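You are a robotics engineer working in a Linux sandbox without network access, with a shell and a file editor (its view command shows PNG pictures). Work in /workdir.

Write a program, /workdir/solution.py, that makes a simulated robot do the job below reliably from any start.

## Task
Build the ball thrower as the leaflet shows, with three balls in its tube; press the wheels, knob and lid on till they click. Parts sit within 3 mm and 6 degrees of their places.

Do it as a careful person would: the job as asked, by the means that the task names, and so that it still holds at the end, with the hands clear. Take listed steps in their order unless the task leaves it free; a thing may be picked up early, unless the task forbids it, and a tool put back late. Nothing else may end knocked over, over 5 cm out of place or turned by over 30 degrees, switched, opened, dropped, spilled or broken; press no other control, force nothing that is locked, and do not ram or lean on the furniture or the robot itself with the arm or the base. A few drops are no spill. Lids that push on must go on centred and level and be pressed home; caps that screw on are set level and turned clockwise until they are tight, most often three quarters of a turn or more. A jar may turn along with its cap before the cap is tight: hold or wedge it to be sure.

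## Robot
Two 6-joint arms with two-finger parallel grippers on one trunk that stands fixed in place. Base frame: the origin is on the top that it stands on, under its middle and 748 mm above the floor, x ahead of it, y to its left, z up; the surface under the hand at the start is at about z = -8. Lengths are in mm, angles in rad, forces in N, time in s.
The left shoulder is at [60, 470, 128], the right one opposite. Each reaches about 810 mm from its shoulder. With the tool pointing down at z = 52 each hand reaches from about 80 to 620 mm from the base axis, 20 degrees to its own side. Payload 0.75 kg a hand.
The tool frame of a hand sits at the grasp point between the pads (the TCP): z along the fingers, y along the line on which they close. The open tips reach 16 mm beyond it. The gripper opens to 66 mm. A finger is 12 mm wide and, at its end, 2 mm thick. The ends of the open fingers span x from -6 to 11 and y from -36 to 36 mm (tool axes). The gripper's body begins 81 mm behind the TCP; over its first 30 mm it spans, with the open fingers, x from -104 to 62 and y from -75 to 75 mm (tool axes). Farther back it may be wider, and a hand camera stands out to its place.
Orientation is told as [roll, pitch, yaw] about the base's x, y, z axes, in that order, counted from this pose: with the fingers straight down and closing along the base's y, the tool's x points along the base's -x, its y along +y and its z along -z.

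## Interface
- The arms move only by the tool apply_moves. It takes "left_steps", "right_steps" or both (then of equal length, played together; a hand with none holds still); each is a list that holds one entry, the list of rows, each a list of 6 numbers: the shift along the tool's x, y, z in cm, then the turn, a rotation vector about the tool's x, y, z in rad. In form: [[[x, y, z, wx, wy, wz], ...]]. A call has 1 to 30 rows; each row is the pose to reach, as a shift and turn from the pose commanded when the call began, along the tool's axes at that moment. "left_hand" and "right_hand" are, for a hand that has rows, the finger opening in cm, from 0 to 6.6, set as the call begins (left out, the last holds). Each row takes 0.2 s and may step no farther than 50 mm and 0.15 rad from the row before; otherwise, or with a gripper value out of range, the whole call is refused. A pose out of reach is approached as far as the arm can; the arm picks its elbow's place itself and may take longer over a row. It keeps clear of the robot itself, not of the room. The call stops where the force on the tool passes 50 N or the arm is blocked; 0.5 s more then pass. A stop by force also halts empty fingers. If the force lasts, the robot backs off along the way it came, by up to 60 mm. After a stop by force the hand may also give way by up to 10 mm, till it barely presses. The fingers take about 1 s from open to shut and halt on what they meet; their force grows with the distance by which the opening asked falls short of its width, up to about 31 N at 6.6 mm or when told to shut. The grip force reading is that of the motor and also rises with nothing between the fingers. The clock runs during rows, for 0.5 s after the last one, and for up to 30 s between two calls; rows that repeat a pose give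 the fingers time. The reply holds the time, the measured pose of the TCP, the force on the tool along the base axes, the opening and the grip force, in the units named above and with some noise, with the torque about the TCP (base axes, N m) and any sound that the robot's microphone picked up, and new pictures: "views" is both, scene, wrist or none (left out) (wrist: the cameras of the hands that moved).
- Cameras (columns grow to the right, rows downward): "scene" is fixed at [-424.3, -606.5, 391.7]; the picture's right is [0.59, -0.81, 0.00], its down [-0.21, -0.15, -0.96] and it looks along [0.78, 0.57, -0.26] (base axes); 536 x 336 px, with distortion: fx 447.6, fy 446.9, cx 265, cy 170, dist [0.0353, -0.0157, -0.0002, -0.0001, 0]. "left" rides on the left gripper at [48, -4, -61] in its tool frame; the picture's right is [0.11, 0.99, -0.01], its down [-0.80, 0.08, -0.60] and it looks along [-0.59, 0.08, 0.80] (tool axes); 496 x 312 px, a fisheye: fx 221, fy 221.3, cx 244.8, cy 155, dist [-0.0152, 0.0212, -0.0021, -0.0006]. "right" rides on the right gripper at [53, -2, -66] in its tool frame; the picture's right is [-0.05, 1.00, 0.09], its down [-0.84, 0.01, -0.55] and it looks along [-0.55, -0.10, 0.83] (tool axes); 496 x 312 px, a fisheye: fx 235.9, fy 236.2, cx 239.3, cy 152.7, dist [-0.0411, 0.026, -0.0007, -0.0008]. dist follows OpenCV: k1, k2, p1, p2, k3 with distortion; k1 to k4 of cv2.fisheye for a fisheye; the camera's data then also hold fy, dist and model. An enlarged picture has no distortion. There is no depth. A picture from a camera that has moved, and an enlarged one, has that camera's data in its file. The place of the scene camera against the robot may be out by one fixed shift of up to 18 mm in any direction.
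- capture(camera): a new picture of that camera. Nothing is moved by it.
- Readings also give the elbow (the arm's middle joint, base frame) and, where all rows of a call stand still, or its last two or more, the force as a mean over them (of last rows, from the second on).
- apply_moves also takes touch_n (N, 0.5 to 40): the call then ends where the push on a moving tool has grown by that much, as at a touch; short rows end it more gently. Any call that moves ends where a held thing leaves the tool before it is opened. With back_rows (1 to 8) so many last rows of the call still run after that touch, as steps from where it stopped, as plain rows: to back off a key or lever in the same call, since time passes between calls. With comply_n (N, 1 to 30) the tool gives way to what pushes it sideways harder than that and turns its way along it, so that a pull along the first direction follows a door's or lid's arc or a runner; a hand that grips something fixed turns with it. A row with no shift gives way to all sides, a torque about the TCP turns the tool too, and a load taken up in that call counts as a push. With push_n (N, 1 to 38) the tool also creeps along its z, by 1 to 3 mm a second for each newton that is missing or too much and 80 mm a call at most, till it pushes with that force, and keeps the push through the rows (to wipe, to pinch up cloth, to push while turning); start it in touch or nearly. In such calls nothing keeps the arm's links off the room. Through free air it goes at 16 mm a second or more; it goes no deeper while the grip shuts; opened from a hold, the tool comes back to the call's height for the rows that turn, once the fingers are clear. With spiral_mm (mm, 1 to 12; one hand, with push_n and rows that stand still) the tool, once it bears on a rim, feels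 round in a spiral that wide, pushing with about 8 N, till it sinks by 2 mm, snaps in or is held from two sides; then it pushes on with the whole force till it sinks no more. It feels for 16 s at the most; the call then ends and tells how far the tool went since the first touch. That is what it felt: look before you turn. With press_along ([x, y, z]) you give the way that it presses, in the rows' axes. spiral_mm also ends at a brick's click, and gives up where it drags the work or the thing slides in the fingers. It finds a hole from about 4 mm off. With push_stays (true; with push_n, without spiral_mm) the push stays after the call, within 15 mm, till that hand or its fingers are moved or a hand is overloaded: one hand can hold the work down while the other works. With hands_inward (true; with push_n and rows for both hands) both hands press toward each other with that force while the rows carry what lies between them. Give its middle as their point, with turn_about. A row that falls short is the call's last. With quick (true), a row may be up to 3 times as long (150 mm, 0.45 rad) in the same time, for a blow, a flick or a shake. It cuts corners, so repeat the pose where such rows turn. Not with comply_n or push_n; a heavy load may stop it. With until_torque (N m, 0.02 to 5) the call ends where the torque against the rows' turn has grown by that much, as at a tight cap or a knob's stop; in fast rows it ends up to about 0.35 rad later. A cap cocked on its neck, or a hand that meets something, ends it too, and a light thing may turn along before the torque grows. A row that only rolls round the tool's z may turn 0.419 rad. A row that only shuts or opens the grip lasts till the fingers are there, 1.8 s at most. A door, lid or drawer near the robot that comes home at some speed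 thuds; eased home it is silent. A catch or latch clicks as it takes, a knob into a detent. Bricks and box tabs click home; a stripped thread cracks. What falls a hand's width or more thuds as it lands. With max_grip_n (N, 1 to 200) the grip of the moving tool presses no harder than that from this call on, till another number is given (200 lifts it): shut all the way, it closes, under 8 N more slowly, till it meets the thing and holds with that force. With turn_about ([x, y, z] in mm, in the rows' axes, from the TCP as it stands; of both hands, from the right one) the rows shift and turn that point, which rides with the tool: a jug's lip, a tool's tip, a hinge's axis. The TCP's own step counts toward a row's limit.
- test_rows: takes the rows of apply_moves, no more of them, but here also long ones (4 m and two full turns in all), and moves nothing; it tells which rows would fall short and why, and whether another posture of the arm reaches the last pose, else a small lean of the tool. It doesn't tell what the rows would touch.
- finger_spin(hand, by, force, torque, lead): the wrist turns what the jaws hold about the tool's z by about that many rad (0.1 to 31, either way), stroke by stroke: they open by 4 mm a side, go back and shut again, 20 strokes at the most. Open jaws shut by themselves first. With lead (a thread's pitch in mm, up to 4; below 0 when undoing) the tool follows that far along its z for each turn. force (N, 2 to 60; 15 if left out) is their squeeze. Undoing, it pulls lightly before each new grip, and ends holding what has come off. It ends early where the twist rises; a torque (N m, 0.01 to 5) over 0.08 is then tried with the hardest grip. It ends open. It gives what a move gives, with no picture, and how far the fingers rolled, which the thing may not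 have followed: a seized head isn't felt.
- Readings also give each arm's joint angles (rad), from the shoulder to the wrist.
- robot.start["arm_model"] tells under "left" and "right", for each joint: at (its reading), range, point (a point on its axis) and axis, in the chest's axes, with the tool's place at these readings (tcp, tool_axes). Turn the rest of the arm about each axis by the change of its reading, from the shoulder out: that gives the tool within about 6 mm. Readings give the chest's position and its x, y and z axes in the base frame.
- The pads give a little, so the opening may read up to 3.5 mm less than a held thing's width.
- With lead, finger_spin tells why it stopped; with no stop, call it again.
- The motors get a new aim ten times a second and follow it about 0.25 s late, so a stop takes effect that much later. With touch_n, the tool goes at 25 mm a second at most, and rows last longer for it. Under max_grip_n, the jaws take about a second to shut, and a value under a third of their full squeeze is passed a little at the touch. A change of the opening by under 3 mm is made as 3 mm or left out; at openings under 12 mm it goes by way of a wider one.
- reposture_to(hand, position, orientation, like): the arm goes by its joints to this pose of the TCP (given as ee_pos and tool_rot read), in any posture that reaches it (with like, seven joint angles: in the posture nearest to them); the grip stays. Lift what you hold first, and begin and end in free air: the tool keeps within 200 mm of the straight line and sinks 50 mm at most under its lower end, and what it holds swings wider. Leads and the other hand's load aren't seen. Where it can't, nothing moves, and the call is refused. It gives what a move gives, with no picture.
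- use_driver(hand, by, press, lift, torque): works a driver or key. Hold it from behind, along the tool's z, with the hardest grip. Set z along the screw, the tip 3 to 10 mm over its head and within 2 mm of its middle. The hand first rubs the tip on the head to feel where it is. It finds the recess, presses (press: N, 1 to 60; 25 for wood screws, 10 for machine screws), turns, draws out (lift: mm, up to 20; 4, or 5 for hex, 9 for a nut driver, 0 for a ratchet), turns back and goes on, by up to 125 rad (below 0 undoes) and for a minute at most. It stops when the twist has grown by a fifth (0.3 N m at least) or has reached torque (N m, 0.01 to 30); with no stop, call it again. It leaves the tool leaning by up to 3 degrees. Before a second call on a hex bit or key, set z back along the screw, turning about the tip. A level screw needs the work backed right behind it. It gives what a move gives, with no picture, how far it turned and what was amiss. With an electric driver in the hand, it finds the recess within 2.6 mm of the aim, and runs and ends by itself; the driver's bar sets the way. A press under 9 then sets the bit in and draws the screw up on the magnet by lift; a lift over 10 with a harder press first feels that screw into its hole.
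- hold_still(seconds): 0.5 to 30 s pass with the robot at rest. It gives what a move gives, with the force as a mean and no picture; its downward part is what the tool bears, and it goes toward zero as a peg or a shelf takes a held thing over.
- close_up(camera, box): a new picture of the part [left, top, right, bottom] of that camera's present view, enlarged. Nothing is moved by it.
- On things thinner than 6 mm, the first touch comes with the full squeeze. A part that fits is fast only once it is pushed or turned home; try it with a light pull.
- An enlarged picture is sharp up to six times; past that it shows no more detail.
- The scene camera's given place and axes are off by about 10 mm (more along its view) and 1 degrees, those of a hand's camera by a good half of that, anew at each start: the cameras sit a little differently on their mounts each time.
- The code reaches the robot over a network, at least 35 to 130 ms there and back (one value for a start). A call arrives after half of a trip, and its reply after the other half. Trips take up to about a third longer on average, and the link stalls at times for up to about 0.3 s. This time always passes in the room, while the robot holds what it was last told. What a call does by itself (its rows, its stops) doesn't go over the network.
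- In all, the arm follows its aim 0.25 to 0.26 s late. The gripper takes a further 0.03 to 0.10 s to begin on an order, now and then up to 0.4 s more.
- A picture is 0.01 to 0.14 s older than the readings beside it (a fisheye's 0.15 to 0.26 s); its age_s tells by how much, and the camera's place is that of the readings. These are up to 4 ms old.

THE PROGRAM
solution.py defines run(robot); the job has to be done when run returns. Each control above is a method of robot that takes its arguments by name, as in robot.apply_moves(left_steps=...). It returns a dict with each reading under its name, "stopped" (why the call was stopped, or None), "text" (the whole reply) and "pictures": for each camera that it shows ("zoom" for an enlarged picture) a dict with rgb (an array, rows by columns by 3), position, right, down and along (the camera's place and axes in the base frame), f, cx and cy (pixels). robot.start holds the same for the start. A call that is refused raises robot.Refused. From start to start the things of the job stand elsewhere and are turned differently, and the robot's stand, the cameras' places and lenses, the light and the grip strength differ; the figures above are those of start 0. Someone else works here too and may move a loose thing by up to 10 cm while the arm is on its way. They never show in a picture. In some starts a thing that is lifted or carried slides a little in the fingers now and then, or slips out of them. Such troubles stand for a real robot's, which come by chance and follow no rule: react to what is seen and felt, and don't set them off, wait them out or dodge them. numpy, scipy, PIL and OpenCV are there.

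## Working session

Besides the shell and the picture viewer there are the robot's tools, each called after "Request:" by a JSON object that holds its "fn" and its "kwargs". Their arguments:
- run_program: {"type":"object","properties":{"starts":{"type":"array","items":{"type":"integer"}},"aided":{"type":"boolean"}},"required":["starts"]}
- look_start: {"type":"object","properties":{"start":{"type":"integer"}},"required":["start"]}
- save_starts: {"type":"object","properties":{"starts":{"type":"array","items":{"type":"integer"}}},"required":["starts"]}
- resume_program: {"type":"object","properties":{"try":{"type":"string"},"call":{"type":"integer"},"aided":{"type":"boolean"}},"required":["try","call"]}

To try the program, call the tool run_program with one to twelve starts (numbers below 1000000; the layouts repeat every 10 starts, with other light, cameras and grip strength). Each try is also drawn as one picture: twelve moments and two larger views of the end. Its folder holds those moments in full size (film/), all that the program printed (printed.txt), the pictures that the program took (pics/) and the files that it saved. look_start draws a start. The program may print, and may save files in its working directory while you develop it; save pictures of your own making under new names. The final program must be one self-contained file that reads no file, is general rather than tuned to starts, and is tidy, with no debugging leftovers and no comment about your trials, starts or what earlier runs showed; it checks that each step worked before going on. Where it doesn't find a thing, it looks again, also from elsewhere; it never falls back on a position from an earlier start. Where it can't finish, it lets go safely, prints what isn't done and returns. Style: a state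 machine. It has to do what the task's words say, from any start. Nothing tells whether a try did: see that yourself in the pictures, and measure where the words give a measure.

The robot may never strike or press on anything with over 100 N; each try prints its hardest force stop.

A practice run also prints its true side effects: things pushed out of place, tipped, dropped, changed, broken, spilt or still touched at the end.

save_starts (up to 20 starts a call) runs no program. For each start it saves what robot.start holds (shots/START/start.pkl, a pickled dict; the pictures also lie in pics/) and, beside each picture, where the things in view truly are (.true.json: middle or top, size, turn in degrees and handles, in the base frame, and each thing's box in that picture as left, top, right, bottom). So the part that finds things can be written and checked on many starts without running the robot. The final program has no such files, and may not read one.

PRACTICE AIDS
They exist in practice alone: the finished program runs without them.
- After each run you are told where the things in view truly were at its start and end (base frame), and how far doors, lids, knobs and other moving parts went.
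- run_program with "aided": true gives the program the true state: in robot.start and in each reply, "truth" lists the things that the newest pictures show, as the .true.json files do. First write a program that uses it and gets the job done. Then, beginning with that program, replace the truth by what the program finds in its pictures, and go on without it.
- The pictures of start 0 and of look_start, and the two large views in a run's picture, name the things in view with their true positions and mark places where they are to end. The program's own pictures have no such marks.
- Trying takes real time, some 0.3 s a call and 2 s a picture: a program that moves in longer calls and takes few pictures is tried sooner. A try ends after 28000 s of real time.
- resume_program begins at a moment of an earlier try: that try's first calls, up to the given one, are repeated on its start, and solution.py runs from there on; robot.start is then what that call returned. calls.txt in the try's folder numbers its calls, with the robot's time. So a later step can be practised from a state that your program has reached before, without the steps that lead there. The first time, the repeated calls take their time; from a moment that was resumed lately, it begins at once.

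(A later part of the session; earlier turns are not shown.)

```bash
cd /workdir && cat src/i_job.py
```

```text
# ---------------------------------------------------------------- the job, as a state machine

VIEWPOINTS = [(300, 470, -1.57), (170, 370, -0.8), (420, 370, -1.9), (290, 300, -1.3), (130, 230, -0.35),
              (380, 210, -2.1), (170, 90, -0.5), (300, 130, -1.4), (250, 60, 0.1)]
CEILING = 340
PATIENCE = 7
MOST_GRASPS = 16


class Job:
    """Each state is a method that gives the next state, or raises Trouble."""

    def __init__(self, robot):
        self.robot = robot
        self.arms = [Arm(robot, hand) for hand in ("left", "right")]
        self.bench = Bench(self.arms)
        self.todo, self.calibrated, self.stale, self.mislaid = leaflet_steps(), False, True, False
        self.rounds = self.setbacks = self.grasps = 0
        self.arm = self.thing = self.hold = self.held = self.origin = self.place = self.turned = self.clicks = None

    def run(self):
        state = self.survey
        while state:
            try:
                state = state()
            except (Trouble, self.robot.Refused, ValueError, cv2.error) as trouble:
                print("Trouble:", trouble)
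                self.setbacks += 1
                state = self.recover if self.setbacks <= PATIENCE else self.finish if self.setbacks <= PATIENCE + 3 else None
        print("Not done: " + ", ".join(step.kind.name for step in self.todo) if self.todo else "The ball thrower is built.")

    # ---- helpers

    @property
    def step(self):
        return self.todo[0]

    def travel(self, arm, goal):
        points, load = hand_points(arm.opening), self.thing if arm is self.arm and self.held is not None else None
        if load:
            points = np.r_[points, apply(self.held, load.skin)]
        stride = 30 if not load else 8 if load.kind is BALL else 16
        arm.move(*route(arm, goal, points, self.bench.obstacles(load), self.bench.table), stride=stride)

    def park(self, arm):
        goal = tool_pose((300, arm.side * 470, 250), -arm.side * np.pi / 2)
        if norm(gap(goal, arm.tool) * (1, 1, 1, 100, 100, 100)) > 30:
            self.travel(arm, goal)

    def clear_of_things(self, goal, room):
        while clearance(apply(goal, hand_points(WIDE)), self.bench.obstacles()) < room and goal[2, 3] < CEILING:
            goal = raised(goal, 20)
        return goal

    def withdraw(self):
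        self.arm.move(self.arm.chain.within_reach(self.clear_of_things(self.arm.tool, 10)))

    def viewpoints(self, arm):
        """Poses to look over the table from, other ones in each round and always well above the things."""
        aside = 40 * min(self.rounds, 1) * np.array([np.cos(2.4 * self.rounds), np.sin(2.4 * self.rounds)])
        for x, y, yaw in VIEWPOINTS:
            goal = tool_pose((x + aside[0], arm.side * (y + aside[1]), 250 if y > 150 else 215), arm.side * (yaw + aside[0] / 100))
            goal = self.clear_of_things(goal, 35)
            if goal[2, 3] < CEILING:
                yield arm.chain.within_reach(goal)

    def over_thing(self, height):
        """A pose this far above the chosen thing from which the camera has it well in view."""
        tool = raised(self.thing.frame @ self.hold.frame, self.finger_depth() + height)
        if not self.thing.fallen:
            return tool
        return self.arm.chain.within_reach(self.clear_of_things(tool_pose(tool[:3, 3], np.arctan2(-tool[0, 1], tool[1, 1])), 8))

    def look_round(self, thing):
        """Pictures of a thing from near by and from several sides."""
        arm, other = sorted(self.arms, key=lambda arm: norm(arm.chain.shoulder - thing.middle))
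        self.park(other)
        outward, shots = thing.middle - arm.chain.shoulder, []
        for yaw in np.arctan2(outward[1], outward[0]) + np.array([-2.3, -0.8, 0.8, 2.3]):
            spot = (*thing.middle[:2] - 45 * np.array([np.cos(yaw), np.sin(yaw)]), thing.heights.max() + 45)
            goal = arm.chain.within_reach(self.clear_of_things(tool_pose(spot, yaw), 25))
            if arm.chain.leeway(goal) > 0.1 and not arm.crowding(goal, WIDE):
                self.travel(arm, goal)
                shots.append(arm.look())
        return shots

    def look_over(self, height):
        """Pictures of the chosen thing from this far above its grip; the long guard is also seen from across."""
        arm, above, points, obstacles = self.arm, self.over_thing(height), hand_points(WIDE), self.bench.obstacles()
        arm.move(above)
        shots = [arm.look()]
        for angle in (1.57, -1.57, 1.1, -1.1) if self.thing.kind is GUARD else ():
            sweep = np.array([nudged(above, np.r_[UP * 25, UP * angle * share]) for share in np.linspace(0, 1, 6)])
            if arm.chain.leeway(sweep).min() > 0.1 and clearance(carried(sweep, points), obstacles).min() > 15:
                arm.move(sweep[0], sweep[-1])
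                shots.append(arm.look())
                arm.move(sweep[0])
                break
        return shots

    def holding(self):
        """Whether the thing is in the fingers; a ball is held so lightly that only the camera can tell."""
        arm, thing = self.arm, self.thing
        if thing.kind is BALL:
            shots, ball, others = [arm.look()], thing.at(arm.tool @ self.held), self.bench.backdrop(thing)
            Fit(shots, ball, stiffness(3, 0.001), others, (12, 6, 3, 2))
            return agreement(shots, ball, others) > 0.5
        return 0.6 * self.hold.width < arm.opening < self.hold.width + 4

    def take_hold(self):
        self.held = inverse(self.arm.tool) @ self.thing.frame
        self.hold = Hold(inverse(self.held), self.hold.width)

    def inspect_load(self, fresh=False):
        """Looks at how the thing sits in the fingers; once gripped, it can only slide down or swing about the pads."""
        arm, thing, others = self.arm, self.thing, self.bench.backdrop(self.thing)
        shot = arm.look()
        if not self.holding():
            raise Trouble(f"the {thing.kind.name} is not in the fingers")
        thing.frame = arm.tool @ self.held
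        prior = stiffness((0.8, 0.5, 2), (0.005, 0.008, 0.001), arm.tool) if fresh else stiffness((0.15, 0.15, 3), 0.001)
        fit = Fit([shot], thing, prior, others, (12, 6, 3, 2), anchor=arm.tool @ inverse(self.hold.frame))
        if fit.share < 0.5 and thing.kind is not BALL:
            swung, score = find_swing(shot, thing, arm.tool, others), agreement([shot], thing, others)
            if swung.share > fit.share + 0.2 and agreement([shot], thing.at(swung.frame), others) > max(score, 0.45):
                thing.frame, fresh = swung.frame, True
        self.held = inverse(arm.tool) @ thing.frame
        if fresh:
            self.take_hold()
        return shot

    def sight_seat(self):
        """Where the held part has to go, as its own hand's camera sees it."""
        base, kind = self.bench.sight(self.inspect_load()), self.step.kind
        if not base:
            raise Trouble("the base is not where it was")
        if tilt_of(self.thing.frame) > 0.15:
            raise Trouble(f"the {kind.name} has swung in the fingers")
        seat = raised(base.frame @ pose(self.step.seat * base.scale) @ self.turned, self.step.fall * base.scale)
        return flat_pose(*seat[:3, 3], yaw_of(self.thing.frame if kind.round else seat))

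    def work_down(self, goal, point):
        """Eases a part that has entered its socket down, with a little wiggling; tells whether it has reached its seat."""
        arm, play, seat = self.arm, 3.5 if self.step.clicks else 2.0, self.sight_seat()
        above = self.thing.frame[2, 3] - seat[2, 3]
        if above > play:
            goal = raised(goal, arm.miss(goal, point)[2] - above)
            for attempt in range(10):
                wiggle = np.array([0.8 * np.cos(2.4 * attempt), 0.8 * np.sin(2.4 * attempt), 0, 0, 0, 0.006 * (-1) ** attempt])
                arm.sink(nudged(goal, min(attempt, 3) * wiggle), arm.miss(goal, point)[2] - (5 if arm.touches() else 9))
                if arm.miss(goal, point)[2] < play:
                    break
            seat = self.sight_seat()
        rim = apply(self.thing.frame, self.thing.skin[::2])
        return self.thing.frame[2, 3] - seat[2, 3] < play + 1.5 and np.ptp(rim[:, 2]) < 7

    def let_go(self):
        """Opens the fingers and draws them off: upward, or along themselves where the part overhangs them."""
        arm, thing = self.arm, self.thing
        arm.move(arm.tool)
        thing.frame, self.held = arm.tool @ self.held, None
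        arm.grip(self.hold.opening)
        rise = np.array([raised(arm.tool, height) for height in range(0, 100, 4)])
        way = UP if clearance(carried(rise, hand_points(self.hold.width + 16)), [thing]).min() > 0 else -arm.tool[:3, 2]
        arm.move(shifted(arm.tool, way * (self.finger_depth() + 12)), stride=8)

    def finger_depth(self):
        return self.thing.heights.max() - apply(self.thing.frame @ self.hold.frame, TIPS)[2]

    def tick_off(self, thing):
        self.bench.loose.remove(thing)
        self.bench.fitted.append(self.todo.pop(0))
        self.setbacks, self.grasps, self.stale = 0, 0, not self.todo

    def audit(self, shots):
        """Takes up again the steps whose parts have been knocked out of their seats; a motor shows by its wheel."""
        fitted = self.bench.fitted
        for step in fitted[::-1]:
            hidden = step.kind is MOTOR and any(other.kind is WHEEL and other.seat[1] == step.seat[1] for other in fitted)
            if not (step.doubted or hidden or self.bench.still_sits(shots, step)):
                print(f"The {step.kind.name} does not seem to be in its seat any more.")
                fitted.remove(step)
                self.todo.insert(0, step)
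                step.doubted = self.mislaid = True

    # ---- states

    def survey(self):
        bench, shots = self.bench, []
        for arm in self.arms:
            self.park(arm)
            arm.grip(WIDE)
        for arm in self.arms:
            if not self.calibrated:
                arm.chain.find_camera(self.robot.capture(camera=arm.hand)["pictures"][arm.hand], arm.opening)
            for goal in self.viewpoints(arm):
                self.travel(arm, goal)
                shots.append(arm.look())
            self.park(arm)
        self.rounds += 1
        if not (bench.relocate(shots) if self.calibrated else bench.calibrate(shots)):
            raise Trouble("the base was not found")
        self.calibrated, self.stale = True, False
        self.audit(shots)
        bench.find_parts(shots, [HOLDER] + [step.kind for step in self.todo])
        return functools.partial(self.search, shots) if self.mislaid and self.todo else self.choose

    def search(self, shots):
        bench, kind, self.mislaid = self.bench, self.step.kind, False
        wanted, found = sum(step.kind is kind for step in self.todo), []
        suspects = bench.suspects(shots, self.step)[:wanted + 3]
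        bench.loose = [thing for thing in bench.loose if thing.kind is not kind] + suspects
        others = bench.backdrop(*suspects)
        for suspect in suspects:
            near = self.look_round(suspect) if len(found) < wanted else []
            score, thing = identify(near, suspect, bench.table, others) if near else (0, None)
            if score > SURE_NEAR.get(kind, 0.6) and all(other.bulk.distance(thing.middle) > 5 for other in found):
                found.append(thing)
        bench.loose = [thing for thing in bench.loose if thing.kind is not kind] + found
        return self.choose

    def choose(self):
        if not (self.todo or self.stale) or self.setbacks >= PATIENCE or self.grasps >= MOST_GRASPS:
            return self.finish
        if self.stale:
            return self.survey
        bench, kind = self.bench, self.step.kind
        if not bench.of_kind(kind):
            raise Trouble(f"no {kind.name} was found")
        for thing in bench.of_kind(kind):
            if bench.is_home(thing, self.step):
                self.tick_off(thing)
                return self.choose
        cost, legs = bench.plan(self.step)
        if cost > HOPELESS:
            raise Trouble(f"there is no way to bring the {kind.name} to its place")
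        leg = legs[0]
        self.arm, self.hold, self.thing = self.arms[leg.choice[0]], leg.start.holds[leg.choice[1]], leg.start.thing
        self.thing.frame, goal = leg.start.frame(leg.choice), leg.goal.frame(leg.choice)
        self.place = goal if len(legs) > 1 or self.thing.fallen else None
        self.turned = flat_pose(0, 0, 0, yaw_of(goal) - yaw_of(bench.base.frame))
        return self.approach

    def approach(self):
        arm, thing, kind = self.arm, self.thing, self.thing.kind
        others = self.bench.backdrop(thing)
        self.park(next(other for other in self.arms if other is not arm))
        arm.grip(WIDE if thing.fallen else self.hold.opening, 1)
        self.travel(arm, self.over_thing(45))
        yaws = (0,) if kind.round and not thing.fallen else (0, -0.12, 0.12)
        score, seen = match([arm.look()], thing, [nudged(thing.frame, np.r_[0, 0, 0, UP * yaw]) for yaw in yaws], others, 24)
        for _ in range(3 if score > 0.6 * SURE[kind] else 0):
            thing.frame, before = seen.frame, seen.middle
            shots = self.look_over(14)
            fit = Fit(shots, seen, seen.prior(8, 0.1), others, (14, 8, 4, 2))
            if agreement(shots[-1:], seen, others) < 0.7 * SURE[kind]:
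                break
            if norm(seen.middle - before) < 3 and fit.share > 0.42:
                thing.frame = seen.frame
                return self.grasp
        raise Trouble(f"the {kind.name} is not where it was")

    def grasp(self):
        arm, thing = self.arm, self.thing
        goal, depth = thing.frame @ self.hold.frame, self.finger_depth()
        self.origin, self.grasps = thing.at(thing.frame), self.grasps + 1
        arm.shunned.append(goal)
        if thing.fallen:
            arm.grip(self.hold.opening, 1)
            self.travel(arm, raised(goal, depth + 12))
        arm.hover(goal, PINCH, depth + 4)
        if arm.lower(goal, PINCH, depth, 0, force=7) > (7 if thing.fallen else 4):
            raise Trouble(f"the fingers did not get round the {thing.kind.name}")
        if thing.kind is BALL:
            arm.pinch(self.hold.width)
        else:
            arm.grip(0, 7)
        askew = gap(inverse(goal) @ arm.tool, np.eye(4)) * (1, 0, 1, 0, 1, 0)
        self.hold = Hold(self.hold.frame @ pose(askew[:3], askew[3:]), self.hold.width)
        self.held, self.clicks = inverse(self.hold.frame), arm.clicks
        if not self.holding():
            raise Trouble(f"the fingers missed the {thing.kind.name}")
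        arm.shunned.pop()
        arm.move(raised(arm.tool, 30), stride=12)
        self.inspect_load(fresh=True)
        return self.seat if self.place is None else self.set_down

    def set_down(self):
        arm, goal, point = self.arm, self.place @ inverse(self.held), self.held[:3, 3]
        self.travel(arm, raised(goal, 35))
        if arm.lower(goal, point, 30, 8, force=11) < 10:
            arm.lower(goal, point, 5, -8)
        self.let_go()
        self.thing.frame, self.thing.propped = self.place, self.thing.propped and self.place is self.origin.frame
        self.withdraw()
        return self.choose

    def seat(self):
        arm, step, bench = self.arm, self.step, self.bench
        entry, step.fast = step.entry * bench.scale, not step.clicks
        self.travel(arm, raised(bench.seat(step) @ self.turned, step.fall * bench.scale + entry + 30) @ inverse(self.held))
        seat, searches = self.sight_seat(), {}
        for _ in range(9):
            arm.move(raised(seat, entry + 12) @ inverse(self.held))
            seat = self.sight_seat()
            search = searches.setdefault(self.hold, SocketSearch(step.kind, arm.tool))
            for peck in range(4):
                x, y, yaw = search.best()
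                goal, point = nudged(seat, np.array([x, y, 0, 0, 0, yaw])) @ inverse(self.held), self.held[:3, 3]
                if peck:
                    arm.sink(goal, entry + 12, entry + 8, entry + 4)
                else:
                    arm.hover(goal, point, entry + 4)
                entered = arm.lower(goal, point, entry, 0 if step.fall else -3) < entry - 3.5
                if entered and (step.fall or self.work_down(goal, point)):
                    self.let_go()
                    return self.press if step.clicks else self.check
                miss = arm.miss(goal, point)
                search.rule_out(miss[[0, 1, 3]] + (x, y, yaw))
                arm.sink(goal, entry + 4, entry + 12)
                arm.trim(point, 0.5 * miss)
        arm.shunned.append(seat @ inverse(self.held))
        raise Trouble(f"the {step.kind.name} does not go in")

    def press(self):
        arm, kind = self.arm, self.step.kind
        if arm.clicks == self.clicks:
            arm.grip(0.45 * self.hold.width)
            if arm.opening > 0.7 * self.hold.width:
                arm.grip(self.hold.opening)
                raise Trouble(f"the fingers are not clear of the {kind.name}")
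            goal = shifted(arm.tool, self.thing.world(UP * kind.size[2]) - apply(arm.tool, TIPS))
            arm.hover(goal, TIPS, 6)
            arm.lower(goal, TIPS, 2, -3)
            touch = arm.tool
            for force in range(10, 62, 5):
                arm.push(touch, TIPS, force)
                if arm.clicks > self.clicks or arm.load > 39:
                    break
            arm.push(touch, TIPS, 0)
            arm.move(raised(touch, 20))
            arm.grip(self.hold.opening, 1)
        if arm.clicks == self.clicks:
            raise Trouble(f"the {kind.name} did not click")
        self.step.fast = True
        return self.check

    def check(self):
        thing, step, bench = self.thing, self.step, self.bench
        for height in (25, 50):
            thing.frame = raised(bench.seat(step) @ self.turned, step.fall * bench.scale)
            if all(bench.sits(shot, step, thing, 0.6 * SURE[step.kind]) for shot in self.look_over(height)):
                self.tick_off(thing)
                self.withdraw()
                return self.choose
        raise Trouble(f"the {step.kind.name} does not sit in its place")

    def recover(self):
        arm, thing, self.stale = self.arm, self.thing, True
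        self.mislaid |= self.setbacks > 1
        if self.held is not None:
            arm.play([arm.aim] * 3)
            thing.frame = arm.tool @ self.held
            lost = arm.opening < 3 or thing.kind is BALL and not self.holding()
            if lost or thing.heights.min() < self.origin.heights.min() + 6:
                self.held, self.mislaid = None, True
                arm.grip(self.hold.opening)
        if arm and arm.tool[2, 3] < 300:
            arm.move(arm.chain.within_reach(raised(arm.tool, 50)), stride=15)
        if self.held is None:
            return self.choose
        thing.frame = arm.tool @ self.held
        self.take_hold()
        self.place = self.bench.resting_place(arm, thing, self.hold, self.origin)
        return self.set_down

    def finish(self):
        if self.held is not None:
            depth = self.thing.at(self.arm.tool @ self.held).heights.min() - self.bench.table
            self.arm.lower(raised(self.arm.tool, -depth), PINCH, depth - 3, -6)
            self.let_go()
        for arm in self.arms:
            self.park(arm)


def run(robot):
    Job(robot).run()
```

```bash
cd /workdir && cat src/a_geom.py src/b_vision.py
```

```text
"""Builds the ball thrower of the leaflet with two arms, guided by the hand cameras."""
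import contextlib
import functools
import itertools

import cv2
import numpy as np
from scipy.optimize import least_squares
from scipy.spatial import ConvexHull

# ---------------------------------------------------------------- poses (4 x 4, mm and rad)

UP = np.array([0.0, 0.0, 1.0])


def turn(vector):
    return cv2.Rodrigues(np.asarray(vector, float))[0]


def turn_vector(rotation):
    axis = 0.5 * (rotation - rotation.T)[[2, 0, 1], [1, 2, 0]]
    if np.trace(rotation) > 2.9999:
        return axis
    return cv2.Rodrigues(np.ascontiguousarray(rotation))[0].ravel()


def pose(position=(0, 0, 0), vector=(0, 0, 0)):
    result = np.eye(4)
    result[:3, :3] = turn(vector)
    result[:3, 3] = position
    return result


def flat_pose(x, y, z, yaw=0.0):
    return pose((x, y, z), (0, 0, yaw))


def inverse(frame):
    result = np.eye(4)
    result[:3, :3] = frame[:3, :3].T
    result[:3, 3] = -frame[:3, :3].T @ frame[:3, 3]
    return result


def apply(frame, points):
    return np.asarray(points, float) @ frame[:3, :3].T + frame[:3, 3]


def nudged(frame, step):
    """The frame shifted by step[:3] and turned about its own origin by step[3:], in its parent's axes."""
    result = np.eye(4)
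    result[:3, :3] = turn(step[3:]) @ frame[:3, :3]
    result[:3, 3] = frame[:3, 3] + step[:3]
    return result


def gap(goal, frame):
    """The step that nudges the frame onto the goal."""
    return np.r_[goal[:3, 3] - frame[:3, 3], turn_vector(goal[:3, :3] @ frame[:3, :3].T)]


def shifted(frame, shift):
    return nudged(frame, np.r_[shift, 0, 0, 0])


def raised(frame, height):
    return shifted(frame, UP * height)


def yaw_of(frame):
    return np.arctan2(frame[1, 0] - frame[0, 1], frame[0, 0] + frame[1, 1])


def tilt_of(frame):
    return np.arccos(np.clip(frame[2, 2], -1, 1))


def wrap(angle, period=2 * np.pi):
    return (angle + period / 2) % period - period / 2


def norm(vectors):
    return np.linalg.norm(vectors, axis=-1)


def unit(vectors):
    return vectors / np.maximum(norm(vectors)[..., None], 1e-9)


# ---------------------------------------------------------------- solids

COLOURS = {
    "table": (150, 146, 135), "blue": (53, 94, 158), "black": (52, 52, 51), "white": (205, 204, 198),
    "green": (48, 124, 58), "red": (187, 60, 50), "orange": (195, 102, 33), "yellow": (205, 182, 44),
    "brown": (95, 58, 45), "steel": (115, 110, 101), "brass": (125, 98, 50), "finger": (40, 40, 38),
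    "glass": (135, 135, 128), "ring": (70, 90, 125), "wood": (175, 138, 90), "mirror": (150, 135, 120),
}
PAINT = {name: index for index, name in enumerate(COLOURS)}
PALETTE = np.array(list(COLOURS.values()), float)
PALE = [PAINT[name] for name in ("table", "white", "yellow", "wood", "mirror")]
FAR = 1e5


class Hull:
    """A convex solid, given by its corners."""

    def __init__(self, corners, paint):
        self.corners = np.array(corners, float)
        self.paint = PAINT[paint]
        facets = ConvexHull(self.corners).equations
        same = np.abs(facets[:, None] - facets[None]).max(2) < 1e-5
        self.planes = facets[np.unique(same.argmax(1))]
        on = np.abs(self.corners @ self.planes[:, :3].T + self.planes[:, 3]) < 1e-4
        self.lines = np.argwhere(np.triu(on.astype(int) @ on.T, 1) >= 2)

    def cast(self, eye, rays):
        slope = self.planes[:, :3] @ rays.T
        slope[slope == 0] = 1e-12
        reach = -(self.planes[:, :3] @ eye + self.planes[:, 3])[:, None] / slope
        enter = np.where(slope < 0, reach, -FAR)
        face, depth = enter.argmax(0), enter.max(0)
        hit = (depth < np.where(slope > 0, reach, FAR).min(0)) & (depth > 0)
        return np.where(hit, depth, FAR), np.full(len(rays), self.paint), self.planes[face, :3]

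    def edges(self, eye, spacing):
        start, end = self.corners[self.lines[:, 0]], self.corners[self.lines[:, 1]]
        counts = np.floor(norm(end - start) / spacing + 0.3).astype(int)
        line = np.repeat(np.arange(len(counts)), counts)
        share = (np.arange(len(line)) - (np.cumsum(counts) - counts)[line] + 0.5) / counts[line]
        return start[line] + (end - start)[line] * share[:, None], unit(end - start)[line]

    def distance(self, points):
        return (points @ self.planes[:, :3].T + self.planes[:, 3]).max(-1)


class Lathe:
    """A solid of revolution about an upright axis; the profile runs (radius, height, paint of the next band)."""

    def __init__(self, profile, x=0.0, y=0.0):
        self.origin = np.array([x, y, 0.0])
        self.rings = np.array([point[:2] for point in profile], float)
        self.paints = [PAINT[point[2]] for point in profile[:-1]]

    def cast(self, eye, rays):
        eye = eye - self.origin
        depth, paint = np.full(len(rays), FAR), np.zeros(len(rays), int)
        lean = np.zeros((len(rays), 2))
        down = np.where(rays[:, 2] == 0, 1e-12, rays[:, 2])
        flat, mixed, off = (rays[:, :2] ** 2).sum(1), rays[:, :2] @ eye[:2], eye[:2] @ eye[:2]
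        for (r0, z0), (r1, z1), band in zip(self.rings, self.rings[1:], self.paints):
            if band == PAINT["glass"]:
                continue
            if z0 == z1:
                reach = (z0 - eye[2]) / down
                square = off + reach * (2 * mixed + reach * flat)
                found = [(reach, (square - r0 ** 2) * (square - r1 ** 2) <= 0)]
            else:
                flare = (r1 - r0) / (z1 - z0)
                radius = r0 + flare * (eye[2] - z0)
                a, b = flat - (flare * down) ** 2 + 1e-12, mixed - radius * flare * down
                square = b * b - a * (off - radius ** 2)
                found = []
                for sign in (-1, 1):
                    reach = (-b + sign * np.sqrt(np.abs(square))) / a
                    height = eye[2] + reach * down
                    found.append((reach, (square > 0) & ((height - z0) * (height - z1) <= 0)))
            for reach, valid in found:
                nearer = valid & (reach > 0) & (reach < depth)
                depth[nearer], paint[nearer], lean[nearer] = reach[nearer], band, (z1 - z0, r0 - r1)
        outward = unit(eye[:2] + rays[:, :2] * depth[:, None])
        return depth, paint, unit(np.c_[outward * lean[:, :1], lean[:, 1]])

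    def edges(self, eye, spacing):
        eye = eye - self.origin
        points, ways = [], []
        for radius, height in self.rings[self.rings[:, 0] > 0]:
            count = max(16, int(2 * np.pi * radius / spacing))
            angle = np.arange(count) * 2 * np.pi / count
            points.append(np.c_[radius * np.cos(angle), radius * np.sin(angle), np.full(count, height)])
            ways.append(np.c_[-np.sin(angle), np.cos(angle), np.zeros(count)])
        for (r0, z0), (r1, z1) in zip(self.rings, self.rings[1:]):
            count = int((z1 - z0) / spacing + 0.3)
            if r0 == r1 and count > 0 and norm(eye[:2]) > r0:
                for sign in (-1, 1):
                    angle = np.arctan2(eye[1], eye[0]) + sign * np.arccos(r0 / norm(eye[:2]))
                    heights = z0 + (z1 - z0) * (np.arange(count) + 0.5) / count
                    points.append(np.outer(heights, UP) + (r0 * np.cos(angle), r0 * np.sin(angle), 0))
                    ways.append(np.tile(UP, (count, 1)))
        return np.vstack(points) + self.origin, np.vstack(ways)

    def distance(self, points):
        local = points - self.origin
        radius, height = norm(local[..., :2]), local[..., 2]
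        return np.min([np.maximum(radius - max(r0, r1), np.maximum(z0 - height, height - z1))
                       for (r0, z0), (r1, z1) in zip(self.rings, self.rings[1:]) if z1 > z0], axis=0)


class Sphere:
    """A ball that rests on the origin."""

    def __init__(self, radius, paint):
        self.radius, self.middle, self.paint = radius, UP * radius, PAINT[paint]

    def cast(self, eye, rays):
        along = rays @ (self.middle - eye)
        square = along ** 2 - norm(self.middle - eye) ** 2 + self.radius ** 2
        depth = np.where((square > 0) & (along > 0), along - np.sqrt(np.abs(square)), FAR)
        return depth, np.full(len(rays), self.paint), unit(eye + rays * depth[:, None] - self.middle)

    def edges(self, eye, spacing):
        axis, share = unit(eye - self.middle), min(self.radius / norm(eye - self.middle), 0.99)
        first = unit(np.cross(axis, (0.6, 0.8, 0.01)))
        angle = np.arange(0, 2 * np.pi, spacing / self.radius)[:, None]
        outward = first * np.cos(angle) + np.cross(axis, first) * np.sin(angle)
        rim = self.middle + self.radius * (axis * share + outward * np.sqrt(1 - share ** 2))
        return rim, np.cross(axis, outward)

    def distance(self, points):
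        return norm(points - self.middle) - self.radius


def box(x, y, length, width, bottom, top, paint, bevel=0.0):
    half = np.array([length, width, top - bottom]) / 2
    insets = half - bevel * (1 - np.eye(3)) if bevel else [half]
    signs = itertools.product((-1, 1), repeat=3)
    return Hull([np.multiply(sign, inset) + (x, y, (top + bottom) / 2) for sign in signs for inset in insets], paint)


def fence(x, y, length, width, bottom, top, wall):
    """Four black walls round an opening of the given length and width."""
    return ([box(x + side * (length + wall) / 2, y, wall, width, bottom, top, "black") for side in (-1, 1)]
            + [box(x, y + side * (width + wall) / 2, length + 2 * wall, wall, bottom, top, "black") for side in (-1, 1)])


def collar(x, y, radius, bottom, top, wall):
    return Lathe([(radius + wall, bottom, "black"), (radius + wall, top, "black"), (radius, top, "black"),
                  (radius, bottom)], x, y)


class Body:
    """Solids at a pose and scale."""

    def __init__(self, solids, frame=None, scale=1.0, creases=False):
        self.solids, self.frame, self.scale, self.creases = solids, frame, scale, bool(creases)

    def local(self, points):
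        return apply(inverse(self.frame), points) / self.scale

    def world(self, points):
        return apply(self.frame, np.asarray(points, float) * self.scale)

    def distance(self, points):
        local = self.local(points)
        return np.min([solid.distance(local) for solid in self.solids], axis=0) * self.scale


def cast(bodies, eye, rays):
    """Depth, paint, surface normal and body number of what each unit ray meets first."""
    depth, paint = np.full(len(rays), FAR / 2), np.zeros(len(rays), int)
    normal, owner = np.tile(UP, (len(rays), 1)), np.full(len(rays), -1)
    for number, body in enumerate(bodies):
        local_eye, local_rays = body.local(eye), rays @ body.frame[:3, :3]
        for solid in body.solids:
            reach, paints, normals = solid.cast(local_eye, local_rays)
            nearer = reach * body.scale < depth
            depth[nearer], paint[nearer], owner[nearer] = reach[nearer] * body.scale, paints[nearer], number
            normal[nearer] = normals[nearer] @ body.frame[:3, :3].T
    return depth, paint, normal, owner


# ---------------------------------------------------------------- pictures and edge fitting

def tone(rgb):
    """Colour on a log scale, with brightness counting less than hue."""
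    level = np.log(rgb + 14)
    return level - 0.6 * level.mean(-1, keepdims=True)


TONES = tone(PALETTE)


def sample(image, pixels):
    grid = pixels.reshape(-1, pixels.shape[-2], 2).astype(np.float32)
    found = cv2.remap(image, grid, None, cv2.INTER_LINEAR, borderMode=cv2.BORDER_REPLICATE)
    return found.reshape(pixels.shape[:-1] + image.shape[2:])


class View:
    """A picture with its lens and the pose of its camera."""

    def __init__(self, picture, frame=None):
        self.rgb = np.asarray(picture["rgb"], np.float32)
        self.smooth = cv2.GaussianBlur(self.rgb, (0, 0), 0.7)
        self.focal = np.array([picture["f"], picture.get("fy", picture["f"])], float)
        self.fisheye = np.asarray(picture["dist"], float) if picture.get("model") == "fisheye" else None
        self.centre = np.array([picture["cx"], picture["cy"]], float) - (0.0 if self.fisheye is None else 0.5)
        self.size = np.array(self.rgb.shape[1::-1])
        self.told = np.eye(4)
        left, _, right = np.linalg.svd(np.array([picture["right"], picture["down"], picture["along"]], float).T)
        self.told[:3, :3], self.told[:3, 3] = left @ right, picture["position"]
        self.frame = self.told if frame is None else frame
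        self.fingers = []

    @property
    def eye(self):
        return self.frame[:3, 3]

    def bent(self, angle):
        return angle * (1 + sum(k * angle ** (2 * n + 2) for n, k in enumerate(self.fisheye)))

    def project(self, points):
        local = apply(inverse(self.frame), points)
        if self.fisheye is None:
            return local[..., :2] / np.maximum(local[..., 2:], 1e-3) * self.focal + self.centre
        angle = np.minimum(np.arctan2(norm(local[..., :2]), local[..., 2]), 1.6)
        return unit(local[..., :2]) * self.bent(angle)[..., None] * self.focal + self.centre

    def rays(self, pixels):
        flat = (np.asarray(pixels, float) - self.centre) / self.focal
        if self.fisheye is None:
            angle = np.arctan(norm(flat))
        else:
            angles = np.linspace(0, 1.5, 151)
            angle = np.interp(norm(flat), self.bent(angles), angles)
        local = np.concatenate([unit(flat) * np.sin(angle)[..., None], np.cos(angle)[..., None]], -1)
        return local @ self.frame[:3, :3].T

    def shows(self, pixels, margin=3.0):
        inside = ((pixels > margin) & (pixels < self.size - 1 - margin)).all(-1)
        if self.fisheye is None:
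            return inside
        return inside & (norm(pixels - self.centre) < 0.485 * self.size[0] - margin)

    def colours(self, pixels):
        return sample(self.smooth, pixels)

    def tones(self):
        """The picture's tones, balanced so that its commonest pale colour is the table's."""
        colours = self.smooth[::4, ::4].reshape(-1, 3)
        pale = colours[colours.min(1) >= 0.6 * np.percentile(colours.min(1), 95)]
        return tone(self.smooth * COLOURS["table"] / np.maximum(np.median(pale, 0), 1)).astype(np.float32)

    def likeness(self, paint):
        return np.clip(1 - norm(self.tones - TONES[paint]) / norm(TONES[paint] - TONES[0]), 0, 1).astype(np.float32)


class Outline:
    """Points on the edges of a body that a view should show, with the change of colour expected across each."""

    def __init__(self, view, body, others=(), density=5.0):
        self.view = view
        eye = view.eye
        spacing = density * max(norm(eye - body.frame[:3, 3]), 60) / view.focal[0] / body.scale
        edges = [solid.edges(body.local(eye), spacing) for solid in body.solids]
        local, ways = (np.vstack(column) for column in zip(*edges))
        points = body.world(local)
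        pixels = view.project(points)
        index = np.flatnonzero(view.shows(pixels))
        points, pixels, ways = points[index], pixels[index], ways[index] @ body.frame[:3, :3].T
        aside = np.cross(ways, unit(points - eye))
        end_on = norm(aside) < 0.2
        aside = unit(aside) * 0.02
        rays = unit(np.r_[points + aside, points - aside] - eye)
        depth, paint, normal, owner = (np.array(np.split(found, 2)) for found in cast([body, *others, *view.fingers], eye, rays))
        seen = (depth.min(0) > norm(points - eye) - 1.5) & (owner == 0).any(0) & ~end_on
        seen &= np.abs(depth - norm(points - eye)).min(0) < 1.5
        change = PALETTE[paint[0]] - PALETTE[paint[1]]
        faint = norm(change) < 40
        crease = ((normal[0] * normal[1]).sum(1) < 0.8) | (np.abs(depth[0] - depth[1]) > 4)
        shaded = ((paint == PAINT["white"]) & (normal[..., 2] < 0.5)).any(0) & (paint == PAINT["table"]).any(0)
        shiny = np.isin(paint, (PAINT["steel"], PAINT["mirror"])).any(0) & (paint != PAINT["black"]).all(0)
        seen &= ~faint | (crease & body.creases)
        seen &= (paint != PAINT["ring"]).all(0) | np.isin(paint, PALE).any(0)
        along = unit(view.project(points + ways * 0.1) - pixels)
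        across = along[:, ::-1] * (1, -1)
        across *= np.sign(((view.project(points + aside) - pixels) * across).sum(1))[:, None]
        self.index, self.local, self.across = index[seen], local[index[seen]], across[seen]
        self.change, self.either = unit(change[seen]), (faint | shaded | shiny)[seen]
        self.paint = paint[:, seen]

    def search(self, pixels, span):
        """Shift across each point to the picture's edge, and that edge's strength."""
        if not len(pixels):
            return np.zeros(0), np.zeros(0)
        steps = np.arange(-span - 2, span + 3.0)
        line = pixels[:, None] + self.across[:, None] * steps[:, None]
        along = (self.across[:, ::-1] * (1, -1))[:, None]
        profile = sum(self.view.colours(line + along * side) for side in (-1.3, 0, 1.3)) / 3
        slope = (profile[:, 2:] - profile[:, :-2]) / 2
        response = np.where(self.either[:, None], norm(slope), np.einsum("nsc,nc->ns", slope, self.change))
        before, here, after = response[:, :-2], response[:, 1:-1], response[:, 2:]
        peaks = np.where((here >= before) & (here > after) & self.view.shows(line[:, 2:-2], 1.0), here, 0)
        best = (np.sqrt(np.maximum(peaks, 0)) / (1 + (steps[2:-2] / span) ** 2)).argmax(1)
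        row = np.arange(len(pixels))
        a, b, c = before[row, best], here[row, best], after[row, best]
        shift = steps[2:-2][best] + np.clip(0.5 * (a - c) / np.minimum(a - 2 * b + c, -1e-6), -0.5, 0.5)
        return shift, np.maximum(peaks[row, best], 0)


def stiffness(shift, angle, frame=np.eye(4), lever=np.zeros(3)):
    """Information matrix of a pose that is known to these tolerances along the frame's axes, at the end of a lever."""
    axes = np.kron(np.eye(2), frame[:3, :3])
    axes[3:, :3] = np.cross(lever, frame[:3, :3].T).T
    return axes / np.r_[np.broadcast_to(shift, 3), np.broadcast_to(angle, 3)] ** 2 @ axes.T


class Fit:
    """Moves a body so that its edges lie on those of the pictures, held to its first pose by a prior."""

    def __init__(self, views, body, prior, others=(), spans=(10, 5, 3, 2), density=5.0, anchor=None):
        anchor = body.frame if anchor is None else anchor
        self.information, self.share, self.count, self.scatter = np.zeros((6, 6)), 0.0, 0, 9.0
        for span in spans:
            outlines = [Outline(view, body, others, density) for view in views]
            if sum(len(outline.local) for outline in outlines) < 8:
                break
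            for _ in range(2):
                self.improve(outlines, body, prior, anchor, span)
        self.frame = body.frame

    def improve(self, outlines, body, prior, anchor, span):
        rows, shifts, strengths = [], [], []
        for outline in outlines:
            points = body.world(outline.local)
            pixels = outline.view.project(points)
            moved = outline.view.project(points[:, None] + 0.01 * np.eye(3)) - pixels[:, None]
            slope = np.einsum("nkc,nc->nk", moved, outline.across) / 0.01
            rows.append(np.c_[slope, np.cross(points - body.frame[:3, 3], slope)])
            shift, strength = outline.search(pixels, span)
            shifts.append(shift)
            strengths.append(strength)
        rows, shifts, strengths = np.vstack(rows), np.concatenate(shifts), np.concatenate(strengths)
        trust = np.clip((strengths - 1.0) / 6.0, 0, 1)
        crowding = 1 / (1 + len(rows) / 150)
        step, width = np.zeros(6), max(0.7, 0.35 * span)
        for tolerance in (2 * width, width, width, width):
            weight = trust * crowding / (1 + ((shifts - rows @ step) / tolerance) ** 2) ** 2 / (0.7 * width) ** 2
            self.information = rows.T @ (rows * weight[:, None])
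            step = np.linalg.solve(self.information + prior, rows.T @ (weight * shifts) + prior @ gap(anchor, body.frame))
        body.frame = nudged(body.frame, step)
        miss = np.abs(shifts - rows @ step)
        good = (miss < 1.2) & (strengths > 2.0)
        self.share, self.count = good.mean(), int(good.sum())
        self.scatter = np.sqrt(np.mean(miss[good] ** 2)) if good.any() else 9.0
```

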